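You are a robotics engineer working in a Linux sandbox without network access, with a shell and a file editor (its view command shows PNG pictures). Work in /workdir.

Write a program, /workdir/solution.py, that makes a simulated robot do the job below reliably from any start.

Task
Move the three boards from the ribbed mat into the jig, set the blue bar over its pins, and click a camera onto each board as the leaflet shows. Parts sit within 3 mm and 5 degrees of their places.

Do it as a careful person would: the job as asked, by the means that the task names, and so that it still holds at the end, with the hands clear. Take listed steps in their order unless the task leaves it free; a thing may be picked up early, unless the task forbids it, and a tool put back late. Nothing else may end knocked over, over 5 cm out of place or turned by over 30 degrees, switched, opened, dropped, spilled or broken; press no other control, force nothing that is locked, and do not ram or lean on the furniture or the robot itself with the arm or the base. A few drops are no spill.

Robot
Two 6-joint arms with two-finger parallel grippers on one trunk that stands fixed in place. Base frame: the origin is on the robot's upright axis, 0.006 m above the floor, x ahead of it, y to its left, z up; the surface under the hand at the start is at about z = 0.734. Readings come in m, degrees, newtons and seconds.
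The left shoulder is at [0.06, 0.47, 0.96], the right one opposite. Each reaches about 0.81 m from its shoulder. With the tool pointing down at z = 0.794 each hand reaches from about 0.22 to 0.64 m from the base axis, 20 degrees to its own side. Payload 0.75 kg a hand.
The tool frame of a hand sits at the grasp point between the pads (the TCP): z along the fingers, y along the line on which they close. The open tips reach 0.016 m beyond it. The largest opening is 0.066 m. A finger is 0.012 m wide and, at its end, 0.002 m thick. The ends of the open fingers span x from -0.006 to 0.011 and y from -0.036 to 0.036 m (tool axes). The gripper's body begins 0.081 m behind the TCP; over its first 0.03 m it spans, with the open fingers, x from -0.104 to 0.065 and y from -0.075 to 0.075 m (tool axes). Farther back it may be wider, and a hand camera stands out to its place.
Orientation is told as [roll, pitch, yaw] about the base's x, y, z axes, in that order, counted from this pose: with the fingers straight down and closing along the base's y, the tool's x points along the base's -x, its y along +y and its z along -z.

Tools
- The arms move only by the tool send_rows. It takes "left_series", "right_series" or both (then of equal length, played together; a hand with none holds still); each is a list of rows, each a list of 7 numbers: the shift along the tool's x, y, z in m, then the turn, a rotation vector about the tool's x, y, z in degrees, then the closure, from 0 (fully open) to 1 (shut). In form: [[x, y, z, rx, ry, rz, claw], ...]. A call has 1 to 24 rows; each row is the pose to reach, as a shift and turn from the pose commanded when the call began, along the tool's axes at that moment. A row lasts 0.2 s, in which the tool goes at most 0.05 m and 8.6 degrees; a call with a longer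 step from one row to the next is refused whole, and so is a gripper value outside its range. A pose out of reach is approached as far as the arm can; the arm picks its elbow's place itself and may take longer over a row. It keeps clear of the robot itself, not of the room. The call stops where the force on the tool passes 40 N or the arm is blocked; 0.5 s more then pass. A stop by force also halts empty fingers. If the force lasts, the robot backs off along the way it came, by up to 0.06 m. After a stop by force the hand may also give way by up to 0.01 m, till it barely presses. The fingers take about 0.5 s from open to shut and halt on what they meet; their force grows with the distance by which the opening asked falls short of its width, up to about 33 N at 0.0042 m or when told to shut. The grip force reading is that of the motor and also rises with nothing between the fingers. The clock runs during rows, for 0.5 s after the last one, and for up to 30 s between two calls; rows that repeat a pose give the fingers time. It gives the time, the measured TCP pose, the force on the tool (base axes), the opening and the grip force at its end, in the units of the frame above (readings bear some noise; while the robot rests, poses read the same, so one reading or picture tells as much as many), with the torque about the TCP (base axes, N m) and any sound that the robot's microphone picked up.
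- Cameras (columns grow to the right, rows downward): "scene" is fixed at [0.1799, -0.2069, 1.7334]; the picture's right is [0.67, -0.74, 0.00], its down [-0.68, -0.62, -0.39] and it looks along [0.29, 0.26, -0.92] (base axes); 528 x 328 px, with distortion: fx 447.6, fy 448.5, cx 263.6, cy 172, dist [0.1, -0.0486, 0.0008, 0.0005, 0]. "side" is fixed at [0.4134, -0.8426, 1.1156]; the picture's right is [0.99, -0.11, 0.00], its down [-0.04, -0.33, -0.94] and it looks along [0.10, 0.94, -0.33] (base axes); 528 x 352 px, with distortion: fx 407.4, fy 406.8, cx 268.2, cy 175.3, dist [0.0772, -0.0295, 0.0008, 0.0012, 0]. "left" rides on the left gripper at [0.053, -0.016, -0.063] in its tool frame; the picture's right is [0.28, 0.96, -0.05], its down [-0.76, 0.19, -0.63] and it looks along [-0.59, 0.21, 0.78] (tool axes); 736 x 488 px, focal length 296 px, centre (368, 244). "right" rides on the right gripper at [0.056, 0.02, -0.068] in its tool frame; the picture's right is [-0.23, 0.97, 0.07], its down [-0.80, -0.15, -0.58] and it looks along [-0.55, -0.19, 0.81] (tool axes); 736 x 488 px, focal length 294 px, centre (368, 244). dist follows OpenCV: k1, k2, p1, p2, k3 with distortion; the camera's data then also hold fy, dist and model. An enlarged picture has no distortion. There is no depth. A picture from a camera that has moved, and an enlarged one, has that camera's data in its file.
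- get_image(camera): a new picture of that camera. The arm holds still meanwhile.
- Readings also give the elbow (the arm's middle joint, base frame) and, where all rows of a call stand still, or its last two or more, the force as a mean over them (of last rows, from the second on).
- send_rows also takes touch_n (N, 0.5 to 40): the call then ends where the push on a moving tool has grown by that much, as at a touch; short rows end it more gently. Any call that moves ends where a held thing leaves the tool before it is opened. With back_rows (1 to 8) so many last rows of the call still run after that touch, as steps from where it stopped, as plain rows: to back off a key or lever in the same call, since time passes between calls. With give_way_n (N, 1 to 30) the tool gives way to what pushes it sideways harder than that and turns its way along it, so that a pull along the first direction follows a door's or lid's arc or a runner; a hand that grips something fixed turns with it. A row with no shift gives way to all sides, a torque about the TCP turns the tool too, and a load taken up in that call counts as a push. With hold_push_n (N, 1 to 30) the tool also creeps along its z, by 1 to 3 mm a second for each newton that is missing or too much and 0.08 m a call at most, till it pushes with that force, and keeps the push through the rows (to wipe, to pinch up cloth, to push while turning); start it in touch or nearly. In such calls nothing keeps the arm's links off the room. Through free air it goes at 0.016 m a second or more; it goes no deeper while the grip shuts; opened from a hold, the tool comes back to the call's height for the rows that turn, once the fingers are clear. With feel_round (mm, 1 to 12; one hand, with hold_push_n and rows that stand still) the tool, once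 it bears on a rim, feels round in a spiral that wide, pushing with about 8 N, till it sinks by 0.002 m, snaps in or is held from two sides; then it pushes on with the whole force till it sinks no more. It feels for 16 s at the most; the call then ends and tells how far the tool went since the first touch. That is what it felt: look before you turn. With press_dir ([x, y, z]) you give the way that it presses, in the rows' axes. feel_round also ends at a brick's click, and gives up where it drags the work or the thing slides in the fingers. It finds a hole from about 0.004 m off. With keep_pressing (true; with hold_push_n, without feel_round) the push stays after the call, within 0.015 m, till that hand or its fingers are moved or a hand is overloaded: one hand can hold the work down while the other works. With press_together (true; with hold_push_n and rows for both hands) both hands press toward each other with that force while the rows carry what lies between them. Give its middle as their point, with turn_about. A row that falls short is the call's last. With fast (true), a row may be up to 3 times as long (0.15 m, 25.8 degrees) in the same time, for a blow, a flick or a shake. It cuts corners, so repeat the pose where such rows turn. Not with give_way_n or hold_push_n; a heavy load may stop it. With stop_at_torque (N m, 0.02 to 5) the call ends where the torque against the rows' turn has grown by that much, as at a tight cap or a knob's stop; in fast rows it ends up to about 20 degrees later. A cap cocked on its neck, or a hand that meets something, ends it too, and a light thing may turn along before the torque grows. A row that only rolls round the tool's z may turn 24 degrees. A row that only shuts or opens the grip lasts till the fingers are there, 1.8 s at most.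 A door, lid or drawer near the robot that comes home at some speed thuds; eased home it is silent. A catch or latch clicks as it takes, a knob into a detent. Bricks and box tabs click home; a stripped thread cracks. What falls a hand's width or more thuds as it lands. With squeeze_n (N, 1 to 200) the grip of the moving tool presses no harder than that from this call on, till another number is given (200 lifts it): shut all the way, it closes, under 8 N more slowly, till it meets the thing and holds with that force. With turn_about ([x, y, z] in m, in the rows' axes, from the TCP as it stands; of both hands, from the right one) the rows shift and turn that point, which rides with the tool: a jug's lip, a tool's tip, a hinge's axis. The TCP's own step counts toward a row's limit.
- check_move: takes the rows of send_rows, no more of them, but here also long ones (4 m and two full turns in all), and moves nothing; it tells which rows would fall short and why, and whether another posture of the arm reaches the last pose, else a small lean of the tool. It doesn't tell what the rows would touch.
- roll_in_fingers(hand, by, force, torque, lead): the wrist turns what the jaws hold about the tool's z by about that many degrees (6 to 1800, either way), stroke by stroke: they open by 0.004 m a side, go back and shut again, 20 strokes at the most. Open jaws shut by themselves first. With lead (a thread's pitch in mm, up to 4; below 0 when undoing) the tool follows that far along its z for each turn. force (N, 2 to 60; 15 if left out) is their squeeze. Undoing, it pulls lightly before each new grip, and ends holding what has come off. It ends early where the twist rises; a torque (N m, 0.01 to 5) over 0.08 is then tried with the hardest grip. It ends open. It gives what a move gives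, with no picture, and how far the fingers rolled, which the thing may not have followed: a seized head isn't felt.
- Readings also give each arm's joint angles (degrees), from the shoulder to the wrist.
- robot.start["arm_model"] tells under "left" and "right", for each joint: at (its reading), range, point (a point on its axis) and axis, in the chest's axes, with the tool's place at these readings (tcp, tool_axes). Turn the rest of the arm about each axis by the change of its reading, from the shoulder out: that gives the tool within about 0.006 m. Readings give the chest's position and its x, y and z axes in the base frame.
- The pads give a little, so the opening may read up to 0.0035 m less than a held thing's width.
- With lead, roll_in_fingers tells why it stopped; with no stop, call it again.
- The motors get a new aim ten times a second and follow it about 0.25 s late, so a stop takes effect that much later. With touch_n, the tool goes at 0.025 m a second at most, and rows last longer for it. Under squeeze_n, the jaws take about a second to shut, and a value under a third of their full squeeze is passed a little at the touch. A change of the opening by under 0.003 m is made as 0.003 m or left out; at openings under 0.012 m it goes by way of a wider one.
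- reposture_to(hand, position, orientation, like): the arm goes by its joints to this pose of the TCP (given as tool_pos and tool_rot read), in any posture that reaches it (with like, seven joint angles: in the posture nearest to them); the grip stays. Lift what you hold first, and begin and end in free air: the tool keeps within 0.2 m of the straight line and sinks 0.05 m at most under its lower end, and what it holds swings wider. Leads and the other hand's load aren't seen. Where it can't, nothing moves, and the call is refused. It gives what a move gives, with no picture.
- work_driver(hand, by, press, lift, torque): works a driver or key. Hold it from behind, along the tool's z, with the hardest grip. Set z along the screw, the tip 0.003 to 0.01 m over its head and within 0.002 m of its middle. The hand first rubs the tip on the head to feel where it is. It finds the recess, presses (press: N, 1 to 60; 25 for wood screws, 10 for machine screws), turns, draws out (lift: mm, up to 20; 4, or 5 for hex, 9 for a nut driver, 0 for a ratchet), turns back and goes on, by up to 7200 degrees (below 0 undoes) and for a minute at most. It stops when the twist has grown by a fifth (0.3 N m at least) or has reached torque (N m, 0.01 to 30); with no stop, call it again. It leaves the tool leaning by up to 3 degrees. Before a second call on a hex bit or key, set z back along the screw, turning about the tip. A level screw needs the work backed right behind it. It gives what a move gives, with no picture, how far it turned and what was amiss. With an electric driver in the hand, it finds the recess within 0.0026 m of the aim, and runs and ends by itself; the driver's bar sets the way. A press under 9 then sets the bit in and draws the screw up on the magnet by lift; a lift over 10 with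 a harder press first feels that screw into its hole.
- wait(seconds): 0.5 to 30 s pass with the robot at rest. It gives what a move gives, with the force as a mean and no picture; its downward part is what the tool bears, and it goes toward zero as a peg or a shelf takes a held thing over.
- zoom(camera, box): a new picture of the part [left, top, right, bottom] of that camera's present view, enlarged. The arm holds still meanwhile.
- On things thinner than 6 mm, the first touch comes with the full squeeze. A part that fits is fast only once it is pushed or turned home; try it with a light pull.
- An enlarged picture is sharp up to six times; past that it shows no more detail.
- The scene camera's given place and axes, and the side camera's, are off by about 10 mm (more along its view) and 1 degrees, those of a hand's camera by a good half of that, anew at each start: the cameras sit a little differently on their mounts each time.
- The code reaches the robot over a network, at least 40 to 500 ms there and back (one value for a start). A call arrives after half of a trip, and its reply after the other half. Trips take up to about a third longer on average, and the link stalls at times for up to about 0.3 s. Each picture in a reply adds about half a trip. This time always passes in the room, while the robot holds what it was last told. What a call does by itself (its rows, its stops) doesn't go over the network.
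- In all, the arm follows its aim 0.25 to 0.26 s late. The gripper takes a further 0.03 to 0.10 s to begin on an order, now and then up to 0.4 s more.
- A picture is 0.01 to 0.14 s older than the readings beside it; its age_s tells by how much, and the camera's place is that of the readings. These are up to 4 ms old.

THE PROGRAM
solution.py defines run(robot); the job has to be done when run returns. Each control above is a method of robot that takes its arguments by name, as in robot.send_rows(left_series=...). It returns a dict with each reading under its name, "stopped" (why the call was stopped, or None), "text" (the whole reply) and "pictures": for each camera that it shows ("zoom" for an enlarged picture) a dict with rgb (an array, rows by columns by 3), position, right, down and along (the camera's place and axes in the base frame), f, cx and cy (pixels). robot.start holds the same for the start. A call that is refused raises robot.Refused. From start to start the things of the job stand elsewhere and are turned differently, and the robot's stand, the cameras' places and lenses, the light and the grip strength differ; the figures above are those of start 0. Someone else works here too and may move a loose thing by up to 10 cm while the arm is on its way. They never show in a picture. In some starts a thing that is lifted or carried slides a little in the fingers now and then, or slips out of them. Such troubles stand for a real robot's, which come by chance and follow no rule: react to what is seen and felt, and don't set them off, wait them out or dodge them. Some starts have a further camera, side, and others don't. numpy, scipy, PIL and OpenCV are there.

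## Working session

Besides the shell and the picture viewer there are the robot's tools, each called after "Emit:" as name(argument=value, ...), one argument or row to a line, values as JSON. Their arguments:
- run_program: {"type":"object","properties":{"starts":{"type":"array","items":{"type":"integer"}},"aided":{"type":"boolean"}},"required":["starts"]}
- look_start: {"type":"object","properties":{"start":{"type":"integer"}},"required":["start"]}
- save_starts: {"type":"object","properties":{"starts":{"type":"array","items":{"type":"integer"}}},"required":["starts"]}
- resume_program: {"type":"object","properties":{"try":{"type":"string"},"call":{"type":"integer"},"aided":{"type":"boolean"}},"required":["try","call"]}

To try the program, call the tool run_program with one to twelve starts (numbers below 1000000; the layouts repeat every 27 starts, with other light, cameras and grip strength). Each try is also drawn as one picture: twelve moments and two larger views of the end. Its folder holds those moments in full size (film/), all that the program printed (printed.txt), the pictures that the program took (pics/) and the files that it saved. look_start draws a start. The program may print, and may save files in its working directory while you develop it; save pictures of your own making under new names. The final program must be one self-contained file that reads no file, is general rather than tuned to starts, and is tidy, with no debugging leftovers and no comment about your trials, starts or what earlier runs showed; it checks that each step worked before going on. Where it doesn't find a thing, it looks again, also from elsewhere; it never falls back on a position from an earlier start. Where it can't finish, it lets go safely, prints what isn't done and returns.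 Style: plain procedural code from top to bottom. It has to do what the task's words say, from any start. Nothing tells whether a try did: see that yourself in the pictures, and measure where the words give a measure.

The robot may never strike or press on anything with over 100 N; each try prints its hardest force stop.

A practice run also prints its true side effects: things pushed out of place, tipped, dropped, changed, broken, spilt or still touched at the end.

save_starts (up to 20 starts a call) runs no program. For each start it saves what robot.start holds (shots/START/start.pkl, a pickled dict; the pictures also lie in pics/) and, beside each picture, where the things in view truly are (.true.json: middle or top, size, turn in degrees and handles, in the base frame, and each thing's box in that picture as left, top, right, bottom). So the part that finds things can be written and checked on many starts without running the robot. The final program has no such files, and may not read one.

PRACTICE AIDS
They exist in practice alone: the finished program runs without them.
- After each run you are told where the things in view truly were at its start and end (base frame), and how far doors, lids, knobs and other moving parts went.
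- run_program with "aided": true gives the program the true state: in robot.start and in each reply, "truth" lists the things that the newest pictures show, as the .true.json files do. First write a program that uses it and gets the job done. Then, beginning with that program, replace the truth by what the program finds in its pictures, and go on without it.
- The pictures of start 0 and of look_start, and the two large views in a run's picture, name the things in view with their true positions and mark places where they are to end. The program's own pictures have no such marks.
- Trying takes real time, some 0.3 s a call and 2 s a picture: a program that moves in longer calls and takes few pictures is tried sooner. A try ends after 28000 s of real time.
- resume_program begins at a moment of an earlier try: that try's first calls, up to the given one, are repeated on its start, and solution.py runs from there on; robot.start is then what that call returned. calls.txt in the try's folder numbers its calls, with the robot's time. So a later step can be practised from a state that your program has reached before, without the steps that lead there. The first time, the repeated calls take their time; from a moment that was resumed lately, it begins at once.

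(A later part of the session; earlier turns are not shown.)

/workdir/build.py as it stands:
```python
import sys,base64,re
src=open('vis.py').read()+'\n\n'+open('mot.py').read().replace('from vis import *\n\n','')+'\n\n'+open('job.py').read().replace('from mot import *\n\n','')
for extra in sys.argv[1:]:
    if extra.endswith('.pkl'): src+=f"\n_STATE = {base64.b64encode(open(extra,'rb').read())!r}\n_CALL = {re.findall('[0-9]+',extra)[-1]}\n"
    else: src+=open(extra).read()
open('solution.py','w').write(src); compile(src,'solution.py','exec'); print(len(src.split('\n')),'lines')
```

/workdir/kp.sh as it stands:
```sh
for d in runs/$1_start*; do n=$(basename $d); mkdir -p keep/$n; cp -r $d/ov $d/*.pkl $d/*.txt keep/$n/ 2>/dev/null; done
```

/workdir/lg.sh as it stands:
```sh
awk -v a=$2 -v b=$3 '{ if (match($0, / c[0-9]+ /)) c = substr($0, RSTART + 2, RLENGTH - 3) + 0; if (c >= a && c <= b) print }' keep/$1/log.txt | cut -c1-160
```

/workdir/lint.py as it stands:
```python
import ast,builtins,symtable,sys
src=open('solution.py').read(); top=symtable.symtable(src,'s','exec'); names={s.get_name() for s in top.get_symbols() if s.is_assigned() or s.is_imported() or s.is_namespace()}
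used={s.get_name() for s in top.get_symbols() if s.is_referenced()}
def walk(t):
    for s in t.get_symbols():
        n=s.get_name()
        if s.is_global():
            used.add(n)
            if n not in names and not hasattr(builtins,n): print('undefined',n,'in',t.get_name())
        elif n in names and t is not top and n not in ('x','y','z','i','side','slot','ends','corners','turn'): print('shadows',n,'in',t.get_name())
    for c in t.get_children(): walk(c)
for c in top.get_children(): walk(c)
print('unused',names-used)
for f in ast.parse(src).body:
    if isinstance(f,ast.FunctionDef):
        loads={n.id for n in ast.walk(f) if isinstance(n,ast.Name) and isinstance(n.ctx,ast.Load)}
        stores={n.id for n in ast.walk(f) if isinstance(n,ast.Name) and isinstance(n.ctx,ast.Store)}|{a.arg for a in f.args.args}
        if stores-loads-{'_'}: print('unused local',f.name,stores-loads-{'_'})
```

Emit:
run_program(
  starts=[1107,1108,1110,1112,1118,1124,1125,1126,1127,1128,1129,1132],
)

```text
start 1107: the program ran to its end; ended at 1215 s after 563 calls; force stops 0; side effects: none; picture: runs/127_start1107/film.png
truly, at the start (base frame, m): terminal board middle [0.418, 0.369, 0.754], turned 130.0 degrees; terminal board middle [0.481, 0.261, 0.754], turned -63.0 degrees; terminal board middle [0.5, 0.171, 0.754], turned -72.0 degrees; hold-down bar middle [0.375, -0.146, 0.743], turned 93.0 degrees; scanner camera module middle [0.503, -0.333, 0.752], turned -68.0 degrees; scanner camera module middle [0.519, -0.378, 0.752], turned -57.0 degrees; scanner camera module middle [0.551, -0.315, 0.752], turned -69.0 degrees; scanner camera module middle [0.567, -0.36, 0.752], turned 95.0 degrees; first receipt printer middle [0.343, 0.309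, 0.759], turned to -12.9 degrees (shut 0.0, open 40.0); ribbed foam mat middle [0.49, 0.283, 0.741], turned -63.0 degrees; module rest middle [0.535, -0.344, 0.742], turned -70.0 degrees; third receipt printer middle [0.59, 0.2, 0.766], turned to 0.0 degrees (shut 0.0, open 40.0)
truly, at the end (base frame, m): terminal board middle [0.549, -0.003, 0.758], turned -78.0 degrees; terminal board middle [0.569, -0.093, 0.758], turned -78.0 degrees; terminal board middle [0.589, -0.183, 0.758], turned -77.0 degrees; hold-down bar middle [0.522, -0.104, 0.768], turned 103.0 degrees; scanner camera module middle [0.503, -0.333, 0.752], turned -68.0 degrees; scanner camera module middle [0.589, -0.002, 0.762], turned -76.0 degrees; scanner camera module middle [0.609, -0.092, 0.762], turned -78.0 degrees; scanner camera module middle [0.629, -0.181, 0.762], turned -76.0 degrees; module rest middle [0.535, -0.344, 0.742], turned -70.0 degrees; ribbed foam mat middle [0.49, 0.283, 0.741], turned -63.0 degrees; carton of foam pads middle [0.716, 0.436, 0.872], turned -120.0 degrees; carton of dome sheets middle [0.717, 0.44, 0.817], turned -115.0 degrees; carton of lens covers middle [0.735, 0.602, 0.872], turned -85.0 degrees
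truly, parts that move: first receipt printer turns from 0 (shut) to 40 (open) degrees: -12.9 at the start, -85 to 3.7 on the way, 0 at the end; third receipt printer turns from 0 (shut) to 40 (open) degrees: 0 at the start, -85 to 0 on the way, -0 at the end; second receipt printer turns from 0 (shut) to 40 (open) degrees: 0 at the start, -85 to 0.8 on the way, -0 at the end
c206 the left row 5 (left hand): the held thing left the tool
c450 the camera is not seen on its seat
c563 Done.
real 1207 cpu 127

start 1108: the program ran to its end; ended at 1146 s after 486 calls; force stops 0; side effects: none; picture: runs/127_start1108/film.png
truly, at the start (base frame, m): terminal board middle [0.411, 0.338, 0.768], turned -77.0 degrees; terminal board middle [0.417, 0.236, 0.768], turned 95.0 degrees; terminal board middle [0.432, 0.141, 0.768], turned -83.0 degrees; hold-down bar middle [0.378, -0.149, 0.757], turned -116.0 degrees; scanner camera module middle [0.562, -0.287, 0.766], turned 123.0 degrees; scanner camera module middle [0.595, -0.331, 0.766], turned -43.0 degrees; scanner camera module middle [0.611, -0.255, 0.766], turned -57.0 degrees; scanner camera module middle [0.636, -0.3, 0.766], turned -58.0 degrees; second receipt printer middle [0.322, 0.228, 0.773], turned to -12.9 degrees (shut 0.0, open 40.0); third receipt printer middle [0.526, 0.151, 0.781], turned to 0.0 degrees (shut 0.0, open 40.0); ribbed foam mat middle [0.46, 0.254, 0.756], turned -79.0 degrees; first receipt printer middle [0.503, 0.358, 0.781], turned to -0.0 degrees (shut 0.0, open 40.0); module rest middle [0.6, -0.292, 0.756], turned -57.0 degrees
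truly, at the end (base frame, m): terminal board middle [0.557, -0.053, 0.772], turned -85.0 degrees; terminal board middle [0.566, -0.144, 0.772], turned -85.0 degrees; terminal board middle [0.549, 0.039, 0.772], turned -85.0 degrees; hold-down bar middle [0.509, -0.057, 0.782], turned -85.0 degrees; scanner camera module middle [0.589, 0.036, 0.776], turned -86.0 degrees; scanner camera module middle [0.597, -0.057, 0.776], turned -85.0 degrees; scanner camera module middle [0.611, -0.255, 0.766], turned -57.0 degrees; scanner camera module middle [0.606, -0.148, 0.776], turned -85.0 degrees; ribbed foam mat middle [0.461, 0.254, 0.756], turned -79.0 degrees; module rest middle [0.6, -0.292, 0.756], turned -57.0 degrees
truly, parts that move: second receipt printer turns from 0 (shut) to 40 (open) degrees: -12.9 at the start, -85 to 8.4 on the way, -0 at the end; third receipt printer turns from 0 (shut) to 40 (open) degrees: 0 at the start, -85 to 0 on the way, -0 at the end; first receipt printer turns from 0 (shut) to 40 (open) degrees: -0 at the start, -85 to 2.6 on the way, 0 at the end
c250 the end of the bar was not seen where it was expected
c486 Done.
real 1098 cpu 119

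start 1110: the program ran to its end; ended at 905 s after 444 calls; force stops 0; side effects: none; picture: runs/127_start1110/film.png
truly, at the start (base frame, m): terminal board middle [0.49, 0.364, 0.757], turned -77.0 degrees; terminal board middle [0.506, 0.283, 0.757], turned 112.0 degrees; terminal board middle [0.564, 0.165, 0.757], turned 97.0 degrees; hold-down bar middle [0.355, -0.035, 0.746], turned 102.0 degrees; scanner camera module middle [0.481, -0.274, 0.755], turned -106.0 degrees; scanner camera module middle [0.466, -0.319, 0.755], turned -111.0 degrees; scanner camera module middle [0.533, -0.287, 0.755], turned -105.0 degrees; scanner camera module middle [0.514, -0.333, 0.755], turned 66.0 degrees; third receipt printer middle [0.469, 0.154, 0.762], turned to -12.9 degrees (shut 0.0, open 40.0); second receipt printer middle [0.417, 0.247, 0.762], turned to -12.9 degrees (shut 0.0, open 40.0); module rest middle [0.499, -0.303, 0.745], turned -108.0 degrees
truly, at the end (base frame, m): terminal board middle [0.563, 0.057, 0.761], turned -91.0 degrees; terminal board middle [0.561, -0.035, 0.761], turned -91.0 degrees; terminal board middle [0.56, -0.126, 0.761], turned -91.0 degrees; hold-down bar middle [0.513, -0.033, 0.771], turned 89.0 degrees; scanner camera module middle [0.6, -0.043, 0.765], turned -89.0 degrees; scanner camera module middle [0.602, 0.049, 0.765], turned -92.0 degrees; scanner camera module middle [0.6, -0.134, 0.765], turned -91.0 degrees; scanner camera module middle [0.514, -0.333, 0.755], turned 66.0 degrees; module rest middle [0.499, -0.302, 0.745], turned -108.0 degrees; ribbed foam mat middle [0.552, 0.277, 0.745], turned -73.0 degrees
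truly, parts that move: third receipt printer turns from 0 (shut) to 40 (open) degrees: -12.9 at the start, -85 to 1.4 on the way, -0 at the end; second receipt printer turns from 0 (shut) to 40 (open) degrees: -12.9 at the start, -85 to 1.4 on the way, -0 at the end; first receipt printer turns from 0 (shut) to 40 (open) degrees: -0 at the start, -85 to 0.1 on the way, 0 at the end
c444 Done.
real 963 cpu 128

start 1112: the program ran to its end; ended at 1341 s after 634 calls; force stops 0; side effects: none; picture: runs/127_start1112/film.png
truly, at the start (base frame, m): terminal board middle [0.403, 0.427, 0.755], turned 129.0 degrees; terminal board middle [0.457, 0.343, 0.755], turned 120.0 degrees; terminal board middle [0.516, 0.266, 0.755], turned 123.0 degrees; hold-down bar middle [0.399, -0.064, 0.744], turned -86.0 degrees; scanner camera module middle [0.483, -0.265, 0.753], turned -54.0 degrees; scanner camera module middle [0.512, -0.303, 0.753], turned 140.0 degrees; scanner camera module middle [0.516, -0.231, 0.753], turned 145.0 degrees; scanner camera module middle [0.551, -0.267, 0.753], turned 124.0 degrees; third receipt printer middle [0.436, 0.215, 0.764], turned to -6.1 degrees (shut 0.0, open 40.0); second receipt printer middle [0.373, 0.295, 0.76], turned to -12.9 degrees (shut 0.0, open 40.0); first receipt printer middle [0.328, 0.367, 0.76], turned to -12.9 degrees (shut 0.0, open 40.0); ribbed foam mat middle [0.481, 0.38, 0.742], turned -49.0 degrees; module rest middle [0.516, -0.268, 0.743], turned -47.0 degrees
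truly, at the end (base frame, m): terminal board middle [0.518, 0.117, 0.759], turned -85.0 degrees; terminal board middle [0.525, 0.026, 0.759], turned -85.0 degrees; terminal board middle [0.534, -0.067, 0.759], turned -85.0 degrees; hold-down bar middle [0.478, 0.021, 0.769], turned -85.0 degrees; scanner camera module middle [0.574, -0.071, 0.763], turned -85.0 degrees; scanner camera module middle [0.558, 0.113, 0.763], turned -85.0 degrees; scanner camera module middle [0.566, 0.022, 0.763], turned -86.0 degrees; scanner camera module middle [0.551, -0.267, 0.753], turned 124.0 degrees; ribbed foam mat middle [0.482, 0.38, 0.742], turned -49.0 degrees; module rest middle [0.516, -0.268, 0.743], turned -47.0 degrees
truly, parts that move: third receipt printer turns from 0 (shut) to 40 (open) degrees: -6.1 at the start, -85 to 2.5 on the way, -0 at the end; second receipt printer turns from 0 (shut) to 40 (open) degrees: -12.9 at the start, -85 to -0 on the way, -0 at the end; first receipt printer turns from 0 (shut) to 40 (open) degrees: -12.9 at the start, -85 to 0.1 on the way, -0 at the end
c347 the camera does not go home
c390 the camera does not go home
c442 the camera does not go home
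c634 Done.
real 1353 cpu 185

start 1118: the program ran to its end; ended at 1160 s after 475 calls; force stops 0; side effects: none; picture: runs/127_start1118/film.png
truly, at the start (base frame, m): terminal board middle [0.495, 0.341, 0.766], turned 73.0 degrees; terminal board middle [0.471, 0.247, 0.766], turned 100.0 degrees; terminal board middle [0.466, 0.154, 0.766], turned -87.0 degrees; hold-down bar middle [0.342, -0.108, 0.755], turned 53.0 degrees; scanner camera module middle [0.429, -0.277, 0.764], turned -118.0 degrees; scanner camera module middle [0.422, -0.324, 0.764], turned -114.0 degrees; scanner camera module middle [0.483, -0.285, 0.764], turned -98.0 degrees; scanner camera module middle [0.476, -0.334, 0.764], turned -108.0 degrees; second receipt printer middle [0.376, 0.232, 0.77], turned to -12.9 degrees (shut 0.0, open 40.0); third receipt printer middle [0.561, 0.158, 0.778], turned to -0.0 degrees (shut 0.0, open 40.0); ribbed foam mat middle [0.503, 0.242, 0.753], turned -99.0 degrees; module rest middle [0.453, -0.305, 0.754], turned -95.0 degrees; first receipt printer middle [0.403, 0.37, 0.77], turned to -12.9 degrees (shut 0.0, open 40.0)
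truly, at the end (base frame, m): terminal board middle [0.533, 0.033, 0.77], turned -94.0 degrees; terminal board middle [0.527, -0.059, 0.77], turned -94.0 degrees; terminal board middle [0.52, -0.151, 0.77], turned -94.0 degrees; hold-down bar middle [0.479, -0.055, 0.78], turned -94.0 degrees; scanner camera module middle [0.572, 0.023, 0.774], turned -95.0 degrees; scanner camera module middle [0.566, -0.069, 0.774], turned -94.0 degrees; scanner camera module middle [0.559, -0.161, 0.774], turned -94.0 degrees; scanner camera module middle [0.476, -0.334, 0.764], turned -108.0 degrees; module rest middle [0.453, -0.305, 0.754], turned -95.0 degrees; ribbed foam mat middle [0.503, 0.242, 0.753], turned -99.0 degrees
truly, parts that move: second receipt printer turns from 0 (shut) to 40 (open) degrees: -12.9 at the start, -85 to 0.5 on the way, -0 at the end; third receipt printer turns from 0 (shut) to 40 (open) degrees: -0 at the start, -85 to 0.4 on the way, -0 at the end; first receipt printer turns from 0 (shut) to 40 (open) degrees: -12.9 at the start, -85 to -0 on the way, -0 at the end
c234 the end of the bar was not seen where it was expected
c475 Done.
real 1101 cpu 113

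start 1124: the program ran to its end; ended at 1052 s after 516 calls; force stops 0; side effects: none; picture: runs/127_start1124/film.png
truly, at the start (base frame, m): terminal board middle [0.621, 0.334, 0.76], turned 66.0 degrees; terminal board middle [0.611, 0.257, 0.76], turned 69.0 degrees; terminal board middle [0.573, 0.149, 0.76], turned 69.0 degrees; hold-down bar middle [0.322, -0.106, 0.749], turned 73.0 degrees; scanner camera module middle [0.517, -0.283, 0.758], turned -117.0 degrees; scanner camera module middle [0.503, -0.329, 0.758], turned -109.0 degrees; scanner camera module middle [0.568, -0.293, 0.758], turned 60.0 degrees; scanner camera module middle [0.556, -0.343, 0.758], turned -104.0 degrees; third receipt printer middle [0.485, 0.185, 0.765], turned to -12.7 degrees (shut 0.0, open 40.0); module rest middle [0.536, -0.312, 0.748], turned -106.0 degrees; second receipt printer middle [0.522, 0.292, 0.765], turned to -12.9 degrees (shut 0.0, open 40.0); first receipt printer middle [0.534, 0.373, 0.765], turned to -12.9 degrees (shut 0.0, open 40.0); ribbed foam mat middle [0.641, 0.246, 0.747], turned -110.0 degrees
truly, at the end (base frame, m): terminal board middle [0.552, 0.029, 0.764], turned -98.0 degrees; terminal board middle [0.539, -0.063, 0.764], turned -98.0 degrees; terminal board middle [0.526, -0.154, 0.764], turned -98.0 degrees; hold-down bar middle [0.492, -0.055, 0.774], turned 82.0 degrees; scanner camera module middle [0.59, 0.016, 0.768], turned -100.0 degrees; scanner camera module middle [0.577, -0.076, 0.768], turned -98.0 degrees; scanner camera module middle [0.568, -0.293, 0.758], turned 60.0 degrees; scanner camera module middle [0.564, -0.167, 0.768], turned -99.0 degrees; module rest middle [0.536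, -0.312, 0.748], turned -107.0 degrees
truly, parts that move: third receipt printer turns from 0 (shut) to 40 (open) degrees: -12.7 at the start, -85 to 0.8 on the way, -0 at the end; second receipt printer turns from 0 (shut) to 40 (open) degrees: -12.9 at the start, -85 to 0.9 on the way, -0 at the end; first receipt printer turns from 0 (shut) to 40 (open) degrees: -12.9 at the start, -85 to 1.2 on the way, -0 at the end
c117 the left row 12 (left hand): the held thing left the tool
c132 the board was not seen where it was expected
c516 Done.
real 1146 cpu 163

start 1125: the program ran to its end; ended at 1061 s after 443 calls; force stops 0; side effects: none; picture: runs/127_start1125/film.png
truly, at the start (base frame, m): terminal board middle [0.542, 0.242, 0.766], turned 50.0 degrees; terminal board middle [0.498, 0.162, 0.766], turned -135.0 degrees; terminal board middle [0.446, 0.094, 0.766], turned -132.0 degrees; hold-down bar middle [0.367, -0.32, 0.755], turned 92.0 degrees; scanner camera module middle [0.563, -0.422, 0.764], turned 96.0 degrees; scanner camera module middle [0.566, -0.47, 0.764], turned -94.0 degrees; scanner camera module middle [0.618, -0.42, 0.764], turned 90.0 degrees; scanner camera module middle [0.617, -0.468, 0.764], turned 75.0 degrees; third receipt printer middle [0.516, 0.031, 0.778], turned to -0.0 degrees (shut 0.0, open 40.0); second receipt printer middle [0.564, 0.095, 0.778], turned to -0.0 degrees (shut 0.0, open 40.0); ribbed foam mat middle [0.521, 0.14, 0.754], turned -134.0 degrees; module rest middle [0.592, -0.444, 0.754], turned -91.0 degrees; first receipt printer middle [0.47, 0.306, 0.771], turned to -12.9 degrees (shut 0.0, open 40.0)
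truly, at the end (base frame, m): terminal board middle [0.552, -0.124, 0.77], turned -92.0 degrees; terminal board middle [0.55, -0.216, 0.77], turned -91.0 degrees; terminal board middle [0.547, -0.308, 0.77], turned -92.0 degrees; hold-down bar middle [0.501, -0.214, 0.78], turned 88.0 degrees; scanner camera module middle [0.589, -0.225, 0.774], turned -91.0 degrees; scanner camera module middle [0.592, -0.133, 0.774], turned -92.0 degrees; scanner camera module middle [0.618, -0.42, 0.764], turned 90.0 degrees; scanner camera module middle [0.586, -0.317, 0.774], turned -92.0 degrees; module rest middle [0.592, -0.444, 0.754], turned -91.0 degrees; third receipt printer middle [0.641, -0.308, 0.782], turned to -0.0 degrees (shut 0.0, open 40.0)
truly, parts that move: third receipt printer turns from 0 (shut) to 40 (open) degrees: -0 at the start, -85 to 0.3 on the way, -0 at the end; second receipt printer turns from 0 (shut) to 40 (open) degrees: -0 at the start, -85 to -0 on the way, -0 at the end; first receipt printer turns from 0 (shut) to 40 (open) degrees: -12.9 at the start, -85 to 0.5 on the way, -0 at the end
c443 Done.
real 1113 cpu 159

start 1126: the program ran to its end; ended at 1736 s after 774 calls; force stops 0; side effects: none; picture: runs/127_start1126/film.png
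truly, at the start (base frame, m): terminal board middle [0.577, 0.315, 0.75], turned 63.0 degrees; terminal board middle [0.566, 0.224, 0.75], turned 82.0 degrees; terminal board middle [0.567, 0.12, 0.75], turned -86.0 degrees; hold-down bar middle [0.298, -0.053, 0.739], turned 36.0 degrees; scanner camera module middle [0.551, -0.269, 0.748], turned -108.0 degrees; scanner camera module middle [0.537, -0.314, 0.748], turned -78.0 degrees; scanner camera module middle [0.603, -0.282, 0.748], turned -102.0 degrees; scanner camera module middle [0.592, -0.328, 0.748], turned 76.0 degrees; second receipt printer middle [0.471, 0.238, 0.755], turned to -12.9 degrees (shut 0.0, open 40.0); first receipt printer middle [0.492, 0.36, 0.755], turned to -12.9 degrees (shut 0.0, open 40.0); ribbed foam mat middle [0.598, 0.221, 0.738], turned -97.0 degrees; module rest middle [0.573, -0.297, 0.738], turned -103.0 degrees; third receipt printer middle [0.661, 0.126, 0.763], turned to -0.0 degrees (shut 0.0, open 40.0)
truly, at the end (base frame, m): terminal board middle [0.519, -0.08, 0.754], turned -96.0 degrees; terminal board middle [0.509, -0.172, 0.754], turned -96.0 degrees; terminal board middle [0.528, 0.012, 0.754], turned -96.0 degrees; hold-down bar middle [0.471, -0.075, 0.764], turned -96.0 degrees; scanner camera module middle [0.548, -0.184, 0.758], turned -96.0 degrees; scanner camera module middle [0.567, 0.001, 0.758], turned -95.0 degrees; scanner camera module middle [0.558, -0.092, 0.758], turned -95.0 degrees; scanner camera module middle [0.592, -0.328, 0.748], turned 76.0 degrees; module rest middle [0.573, -0.297, 0.738], turned -103.0 degrees
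truly, parts that move: second receipt printer turns from 0 (shut) to 40 (open) degrees: -12.9 at the start, -85 to 0 on the way, -0 at the end; first receipt printer turns from 0 (shut) to 40 (open) degrees: -12.9 at the start, -85 to 0 on the way, -0 at the end; third receipt printer turns from 0 (shut) to 40 (open) degrees: -0 at the start, -85 to -0 on the way, -0 at the end
c92 the left row 8 (left hand): the held thing left the tool
c275 the right row 8 (right hand): the held thing left the tool
c434 the camera is not seen on its seat
c505 the camera is not seen on its seat
c721 the right row 11 (right hand): the held thing left the tool
c774 Done.
real 1660 cpu 186

start 1127: the program ran to its end; ended at 1035 s after 483 calls; force stops 0; side effects: none; picture: runs/127_start1127/film.png
truly, at the start (base frame, m): terminal board middle [0.469, 0.413, 0.761], turned 80.0 degrees; terminal board middle [0.458, 0.315, 0.761], turned 81.0 degrees; terminal board middle [0.47, 0.198, 0.76], turned -97.0 degrees; hold-down bar middle [0.313, -0.039, 0.75], turned -76.0 degrees; scanner camera module middle [0.453, -0.266, 0.759], turned -74.0 degrees; scanner camera module middle [0.474, -0.309, 0.759], turned 107.0 degrees; scanner camera module middle [0.497, -0.242, 0.759], turned 111.0 degrees; scanner camera module middle [0.52, -0.286, 0.759], turned -71.0 degrees; second receipt printer middle [0.363, 0.331, 0.766], turned to -12.9 degrees (shut 0.0, open 40.0); third receipt printer middle [0.563, 0.184, 0.771], turned to 0.0 degrees (shut 0.0, open 40.0); ribbed foam mat middle [0.506, 0.318, 0.748], turned -91.0 degrees; module rest middle [0.486, -0.275, 0.749], turned -66.0 degrees; first receipt printer middle [0.375, 0.43, 0.766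], turned to -12.9 degrees (shut 0.0, open 40.0)
truly, at the end (base frame, m): terminal board middle [0.563, -0.106, 0.765], turned -81.0 degrees; terminal board middle [0.548, -0.015, 0.765], turned -81.0 degrees; terminal board middle [0.533, 0.076, 0.765], turned -81.0 degrees; hold-down bar middle [0.501, -0.022, 0.775], turned -81.0 degrees; scanner camera module middle [0.574, 0.075, 0.769], turned -80.0 degrees; scanner camera module middle [0.588, -0.016, 0.769], turned -80.0 degrees; scanner camera module middle [0.603, -0.107, 0.769], turned -81.0 degrees; scanner camera module middle [0.52, -0.286, 0.759], turned -71.0 degrees; ribbed foam mat middle [0.506, 0.318, 0.748], turned -91.0 degrees; module rest middle [0.486, -0.275, 0.749], turned -66.0 degrees
truly, parts that move: second receipt printer turns from 0 (shut) to 40 (open) degrees: -12.9 at the start, -85 to 4.3 on the way, -0 at the end; third receipt printer turns from 0 (shut) to 40 (open) degrees: 0 at the start, -85 to 0.1 on the way, -0 at the end; first receipt printer turns from 0 (shut) to 40 (open) degrees: -12.9 at the start, -85 to 1.8 on the way, -0 at the end
c249 the bar was not seen where it was expected
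c483 Done.
real 1066 cpu 135

start 1128: the program ran to its end; ended at 1217 s after 517 calls; force stops 0; side effects: none; picture: runs/127_start1128/film.png
truly, at the start (base frame, m): terminal board middle [0.466, 0.261, 0.758], turned 80.0 degrees; terminal board middle [0.466, 0.171, 0.758], turned 88.0 degrees; terminal board middle [0.475, 0.061, 0.758], turned 96.0 degrees; hold-down bar middle [0.355, -0.304, 0.747], turned -102.0 degrees; scanner camera module middle [0.454, -0.392, 0.756], turned 66.0 degrees; scanner camera module middle [0.44, -0.441, 0.756], turned -111.0 degrees; scanner camera module middle [0.505, -0.409, 0.756], turned -121.0 degrees; scanner camera module middle [0.49, -0.457, 0.756], turned -109.0 degrees; third receipt printer middle [0.38, 0.052, 0.763], turned to -12.9 degrees (shut 0.0, open 40.0); second receipt printer middle [0.37, 0.176, 0.763], turned to -12.9 degrees (shut 0.0, open 40.0); ribbed foam mat middle [0.507, 0.164, 0.746], turned -94.0 degrees; first receipt printer middle [0.372, 0.279, 0.763], turned to -12.9 degrees (shut 0.0, open 40.0); module rest middle [0.473, -0.424, 0.746], turned -108.0 degrees
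truly, at the end (base frame, m): terminal board middle [0.526, -0.078, 0.762], turned -94.0 degrees; terminal board middle [0.514, -0.262, 0.762], turned -94.0 degrees; terminal board middle [0.52, -0.17, 0.762], turned -94.0 degrees; hold-down bar middle [0.473, -0.166, 0.772], turned -94.0 degrees; scanner camera module middle [0.454, -0.392, 0.756], turned 66.0 degrees; scanner camera module middle [0.553, -0.272, 0.766], turned -94.0 degrees; scanner camera module middle [0.565, -0.088, 0.766], turned -93.0 degrees; scanner camera module middle [0.559, -0.18, 0.766], turned -94.0 degrees; module rest middle [0.473, -0.424, 0.746], turned -108.0 degrees; second receipt printer middle [0.608, -0.271, 0.774], turned to -0.0 degrees (shut 0.0, open 40.0)
truly, parts that move: third receipt printer turns from 0 (shut) to 40 (open) degrees: -12.9 at the start, -85 to 0.2 on the way, -0 at the end; second receipt printer turns from 0 (shut) to 40 (open) degrees: -12.9 at the start, -85 to 0.9 on the way, -0 at the end; first receipt printer turns from 0 (shut) to 40 (open) degrees: -12.9 at the start, -85 to 1.4 on the way, -0 at the end
c360 the right row 24 (right hand): the held thing left the tool
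c517 Done.
real 1140 cpu 107

start 1129: the program ran to its end; ended at 935 s after 464 calls; force stops 0; side effects: none; picture: runs/127_start1129/film.png
truly, at the start (base frame, m): terminal board middle [0.482, 0.271, 0.759], turned -90.0 degrees; terminal board middle [0.462, 0.185, 0.759], turned 88.0 degrees; terminal board middle [0.486, 0.076, 0.759], turned -88.0 degrees; hold-down bar middle [0.354, -0.195, 0.748], turned 99.0 degrees; scanner camera module middle [0.467, -0.359, 0.757], turned 31.0 degrees; scanner camera module middle [0.418, -0.385, 0.757], turned -141.0 degrees; scanner camera module middle [0.488, -0.402, 0.757], turned 14.0 degrees; scanner camera module middle [0.445, -0.427, 0.757], turned -152.0 degrees; second receipt printer middle [0.366, 0.189, 0.764], turned to -12.9 degrees (shut 0.0, open 40.0); module rest middle [0.455, -0.392, 0.747], turned -151.0 degrees; ribbed foam mat middle [0.512, 0.178, 0.747], turned -91.0 degrees; third receipt printer middle [0.58, 0.079, 0.772], turned to -0.0 degrees (shut 0.0, open 40.0); first receipt printer middle [0.577, 0.27, 0.772], turned to -0.0 degrees (shut 0.0, open 40.0); carton of sim holders middle [0.702, -0.552, 0.877], turned -78.0 degrees; camera leaflet middle [0.779, -0.221, 0.872], turned -102.0 degrees; carton of aerial films middle [0.7, -0.548, 0.822], turned -73.0 degrees
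truly, at the end (base frame, m): terminal board middle [0.496, -0.256, 0.763], turned -103.0 degrees; terminal board middle [0.539, -0.077, 0.763], turned -104.0 degrees; terminal board middle [0.517, -0.167, 0.763], turned -103.0 degrees; hold-down bar middle [0.471, -0.155, 0.773], turned -103.0 degrees; scanner camera module middle [0.533, -0.272, 0.767], turned -104.0 degrees; scanner camera module middle [0.576, -0.093, 0.767], turned -104.0 degrees; scanner camera module middle [0.488, -0.402, 0.757], turned 14.0 degrees; scanner camera module middle [0.554, -0.183, 0.767], turned -103.0 degrees; module rest middle [0.455, -0.392, 0.747], turned -151.0 degrees; carton of sim holders middle [0.702, -0.552, 0.877], turned -78.0 degrees; first receipt printer middle [0.587, -0.28, 0.776], turned to -0.0 degrees (shut 0.0, open 40.0); carton of aerial films middle [0.7, -0.548, 0.822], turned -73.0 degrees; carton of coin cells middle [0.699, -0.545, 0.767], turned -68.0 degrees
truly, parts that move: second receipt printer turns from 0 (shut) to 40 (open) degrees: -12.9 at the start, -85 to 0.3 on the way, -0 at the end; third receipt printer turns from 0 (shut) to 40 (open) degrees: -0 at the start, -85 to -0 on the way, -0 at the end; first receipt printer turns from 0 (shut) to 40 (open) degrees: -0 at the start, -85 to 0.3 on the way, -0 at the end
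c464 Done.
real 1018 cpu 108

start 1132: the program ran to its end; ended at 885 s after 448 calls; force stops 0; side effects: none; picture: runs/127_start1132/film.png
truly, at the start (base frame, m): terminal board middle [0.507, 0.274, 0.761], turned 63.0 degrees; terminal board middle [0.464, 0.189, 0.761], turned 81.0 degrees; terminal board middle [0.466, 0.077, 0.761], turned 82.0 degrees; hold-down bar middle [0.332, -0.301, 0.75], turned 74.0 degrees; scanner camera module middle [0.479, -0.419, 0.759], turned 106.0 degrees; scanner camera module middle [0.495, -0.467, 0.759], turned -74.0 degrees; scanner camera module middle [0.533, -0.402, 0.759], turned -88.0 degrees; scanner camera module middle [0.539, -0.448, 0.759], turned 97.0 degrees; third receipt printer middle [0.371, 0.091, 0.766], turned to -12.9 degrees (shut 0.0, open 40.0); second receipt printer middle [0.37, 0.205, 0.766], turned to -12.9 degrees (shut 0.0, open 40.0); module rest middle [0.512, -0.434, 0.749], turned -71.0 degrees; ribbed foam mat middle [0.508, 0.168, 0.749], turned -111.0 degrees; first receipt printer middle [0.422, 0.319, 0.766], turned to -12.9 degrees (shut 0.0, open 40.0); camera leaflet middle [0.784, -0.269, 0.874], turned -95.0 degrees
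truly, at the end (base frame, m): terminal board middle [0.515, -0.19, 0.765], turned -97.0 degrees; terminal board middle [0.527, -0.098, 0.765], turned -97.0 degrees; terminal board middle [0.504, -0.282, 0.765], turned -97.0 degrees; hold-down bar middle [0.467, -0.184, 0.775], turned 83.0 degrees; scanner camera module middle [0.565, -0.111, 0.769], turned -97.0 degrees; scanner camera module middle [0.542, -0.294, 0.769], turned -97.0 degrees; scanner camera module middle [0.533, -0.402, 0.759], turned -88.0 degrees; scanner camera module middle [0.553, -0.202, 0.769], turned -96.0 degrees; module rest middle [0.512, -0.434, 0.749], turned -71.0 degrees; third receipt printer middle [0.597, -0.293, 0.777], turned to -0.0 degrees (shut 0.0, open 40.0)
truly, parts that move: third receipt printer turns from 0 (shut) to 40 (open) degrees: -12.9 at the start, -85 to 2 on the way, -0 at the end; second receipt printer turns from 0 (shut) to 40 (open) degrees: -12.9 at the start, -85 to 4.7 on the way, 0 at the end; first receipt printer turns from 0 (shut) to 40 (open) degrees: -12.9 at the start, -85 to 4.5 on the way, -0 at the end
c448 Done.
real 947 cpu 105
```

```bash
cd /workdir && sh kp.sh 127; cp job.py job_127.py; sh lg.sh 127_start1112 285 500 | grep -E "^(plan|Trying|tilt|press_home|check|==)|press c|!!" | head -70
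```

```text
== state 300 click_on cpu 89
tilt [0. 0. 0.] gripforce 28.1 corner [-3.6 -0.  -0.1]
    press c315 2 moved [ 0.6 -0.3 -0.2] F[-1.9, 1.2, 5.8] q[66.6 47.4] w7.2
press_home camera [ 1.6 -0.2  2.8] [ 0.4 -0.1  0.2]
    press c323 2 moved [ 0.1  0.1 -0.2] F[-0.7, -0.7, 4.9] q[66.8 47. ] w7.2
press_home camera [ 1.7 -0.3  2.8] [ 0.4 -0.1 -0.1]
    press c336 3 moved [ 0.5 -0.2 -0.5] F[1.9, -2.1, 9.6] q[67.  46.5] w7.2
press_home camera [ 1.7 -0.2  2.6] [ 0.9  0.5 -0.1]
    press c344 3 moved [ 0.4 -0.4 -0.4] F[0.8, -2.0, 7.4] q[67.  46.8] w7.2
press_home camera [ 2.  -0.8  1.6] [ 0.7  0.7 -0.6]
Trying again, as the camera does not go home
plan camera [557.1 107.6 823.4] cost 6.6 left lean 24 flip 
== state 349 click_on cpu 98
tilt [0. 0. 0.] gripforce 27.6 corner [-3.6  0.  -0.1]
    press c362 2 moved [ 0.5 -0.1 -0.1] F[1.6, -1.0, 4.4] q[66.2 48.2] w7.2
press_home camera [ 1.5 -0.1  2.7] [ 0.5 -0.1 -0.2]
    press c370 2 moved [ 0.3 -0.2 -0.5] F[1.2, -2.9, 8.1] q[66.3 48. ] w7.2
press_home camera [ 1.8 -0.3  3.3] [ 0.3 -0.8  0. ]
    press c379 3 moved [ 0.4 -0.1 -0.5] F[-0.1, -0.9, 8.3] q[66.3 48. ] w7.2
press_home camera [ 1.7 -0.4  3.3] [ 0.1 -0.3 -0.3]
    press c387 3 moved [-0.   0.2 -0.1] F[-1.1, 0.7, 5.5] q[66.4 47.8] w7.2
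press_home camera [ 1.2 -0.4  3.4] [ 0.1 -0.1 -0.2]
Trying again, as the camera does not go home
plan camera [557.7 109.4 820.6] cost 12.6 left lean 24 flip 
== state 392 click_on cpu 112
tilt [0. 0. 0.] gripforce 27.9 corner [-3.6  0.  -0.1]
    press c404 2 moved [-0.1  0.4 -0.3] F[-0.1, -0.4, 4.1] q[66.4 47.7] w7.2
press_home camera [ 1.  -0.   3.6] [ 0.5 -0.4  0.1]
    press c418 2 moved [-0.1  0.3 -0.4] F[2.8, -2.6, 4.4] q[66.5 47.6] w7.2
press_home camera [0.9 0.2 3.5] [ 0.5 -0.2 -0. ]
    press c427 3 moved [-0.1  0.1 -0.4] F[0.5, -0.1, 6.1] q[66.8 46.9] w7.2
press_home camera [1.7 0.2 3.5] [ 1.   0.4 -0.2]
    press c439 3 moved [-0.1  0.2 -0.4] F[0.9, -0.9, 5.3] q[66.5 47.5] w7.2
press_home camera [ 0.7 -2.2  3.5] [ 0.  -0.1 -0.4]
Trying again, as the camera does not go home
plan camera [556.9 107.  822.6] cost 13.0 left lean 24 flip ('spot', [380.0, -15.0, 737.0], -20)
plan camera [378.7 -18.4 737.5] cost 1.0 left lean 20 flip 
== state 471 click_on cpu 125
tilt [-0. -4.  0.] gripforce 27.7 corner [-2.3  0.   1.2]
    press c484 2 moved [ 0.5  0.2 -1.6] F[0.6, -1.0, 7.3] q[66.5 48. ] w7.2
press_home camera [ 0.6 -0.4  0.3] [-0.1 -4.7  0.1]
    press c486 8 moved [-0.5  0.1 -0.5] F[-2.2, 2.4, 10.6] q[66.4 48.3] w7.2
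    !! 487 ['heard: snap'] None
    press c487 13 moved [ 0.   0.1 -1.3] F[-0.9, 1.0, 15.5] q[66.6 48.3] w7.2
check board [ 0.5 -0.4 -0.1] [-0.  -0.2  0. ]
check camera [0.2 0.1 0.4] [-0.1  0.  -0.2]
== state 497 camera cpu 135
plan camera [ 485.6 -260.6  750.3] cost 13.5 right lean -15 normal ('spot', [380.0, -75.0, 737.0], -30)
plan camera [ 515.2 -236.9  743.2] cost 13.5 right lean 15 flip ('spot', [380.0, -75.0, 737.0], -30)
plan camera [ 549.3 -273.1  740.8] cost 13.6 right lean 10 flip ('spot', [380.0, -75.0, 737.0], -30)
```

```bash
cd /workdir && sh lg.sh 127_start1126 380 560 | grep -E "^(plan|Trying|tilt|press_home|hover|click_on|check|==)|press c|!!" | head -60
```

```text
== state 384 click_on cpu 114
tilt [-1.5  0.  -1. ] gripforce 23.0 corner [-1.2  0.  -0.9]
hover camera [ 0.6 -0.4  6.8] [-2.2 -0.4 -0.9]
    press c404 2 moved [-0.1  0.  -0.4] F[-1.2, 1.1, 6.5] q[76.4 35.6] w7.4
press_home camera [-0.4 -0.6  1.1] [-1.8 -0.2 -0.6]
    press c407 8 moved [-0.3 -0.1 -0.5] F[1.3, -3.3, 11.2] q[76.5 35.7] w7.4
    press c408 13 moved [ 0.  -0.1 -0.4] F[-0.3, -0.1, 16.6] q[76.6 35.6] w7.4
    press c409 18 moved [-0.2 -0.2 -0.2] F[0.5, -0.4, 20.4] q[76.5 35.8] w7.4
click_on camera [-0.8  0.4  7.9] [-1.8  0.5 -0.3]
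hover camera [ 0.5 -0.7  7.6] [-1.6  0.2 -1. ]
check camera [-0.5 -2.1  1.5] [  0.3  -0.4 -13.2]
Trying again, as the camera is not seen on its seat
plan camera [576.6  -6.4 766.7] cost 7.3 left lean 45 flip 
== state 469 click_on cpu 124
tilt [-1.5  0.  -1. ] gripforce 22.8 corner [ 1.2 -0.   1.1]
hover camera [-0.1 -0.4  6.1] [-3.  1. -1.]
    press c480 2 moved [ 0.8 -0.3 -0.4] F[2.0, -1.8, 5.6] q[75.2 37.5] w7.3
press_home camera [ 0.4 -0.3  1.4] [-3.1  0.7 -1.5]
    press c483 8 moved [-0.7  0.1 -1.3] F[-0.6, 0.3, 10.9] q[75.3 37.7] w7.3
    press c484 13 moved [-0.2 -0.2 -1.4] F[-0.5, 0.5, 16.2] q[75.5 37.7] w7.4
    press c485 18 moved [-0.1 -0.  -0.3] F[1.9, -2.8, 18.3] q[75.4 38.1] w7.4
click_on camera [-0.7 -0.5  8. ] [-2.8  2.7 -2.2]
hover camera [ 0.5 -0.5  7.5] [-4.2  3.1 -1.1]
check camera [-0.2  0.2  1.6] [ 0.1 -0.5  9.1]
Trying again, as the camera is not seen on its seat
plan camera [577.6  -4.6 765.6] cost 12.2 left lean 45 flip 
== state 534 click_on cpu 132
tilt [0. 0. 0.] gripforce 23.7 corner [ 0.1 -0.1  3.4]
hover camera [-0.4  0.7  5.4] [-0.2 -0.1  0.1]
    press c554 2 moved [ 0.4 -0.7  0.1] F[0.5, -1.5, 3.5] q[74.8 40.3] w7.3
press_home camera [ 0.2 -0.4  1.4] [-0.7 -0.4  0.1]
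    press c557 8 moved [-0.7  0.3 -1.3] F[0.2, 1.0, 10.9] q[74.8 40.4] w7.3
    press c558 13 moved [-0.7  0.4 -3.5] F[2.3, -1.8, 14.6] q[75.  40.7] w7.4
    press c559 18 moved [ 0.1 -0.1 -0.5] F[1.6, -3.1, 20.7] q[75.1 40.8] w7.4
```

```bash
cd /workdir && python build.py && python lint.py; grep -nE "open\(|pickle|imwrite|truth|debug|TODO|^from|^import|\bstart [0-9]|\brun [0-9]" solution.py; awk 'length>120' solution.py | wc -l; grep -n "print(" solution.py; cp solution.py solution_128.py
```

```text
1581 lines
unused {'run'}
8:from itertools import product
10:import cv2
11:import numpy as np
12:from numpy.linalg import inv, norm
13:from scipy.spatial.transform import Rotation
0
1238:    print(f"A {kind['name']} was put aside.")
1383:        print("Trying again, as", mishap)
1459:                print("A camera that can't be picked up is left lying.")
1481:            print("Trying again, as", mishap)
1565:            print("Trying again, as", mishap)
1577:        print("Giving up, as", mishap)
1580:    print("Not done: " + ", ".join(undone) if undone else "Done.")
```

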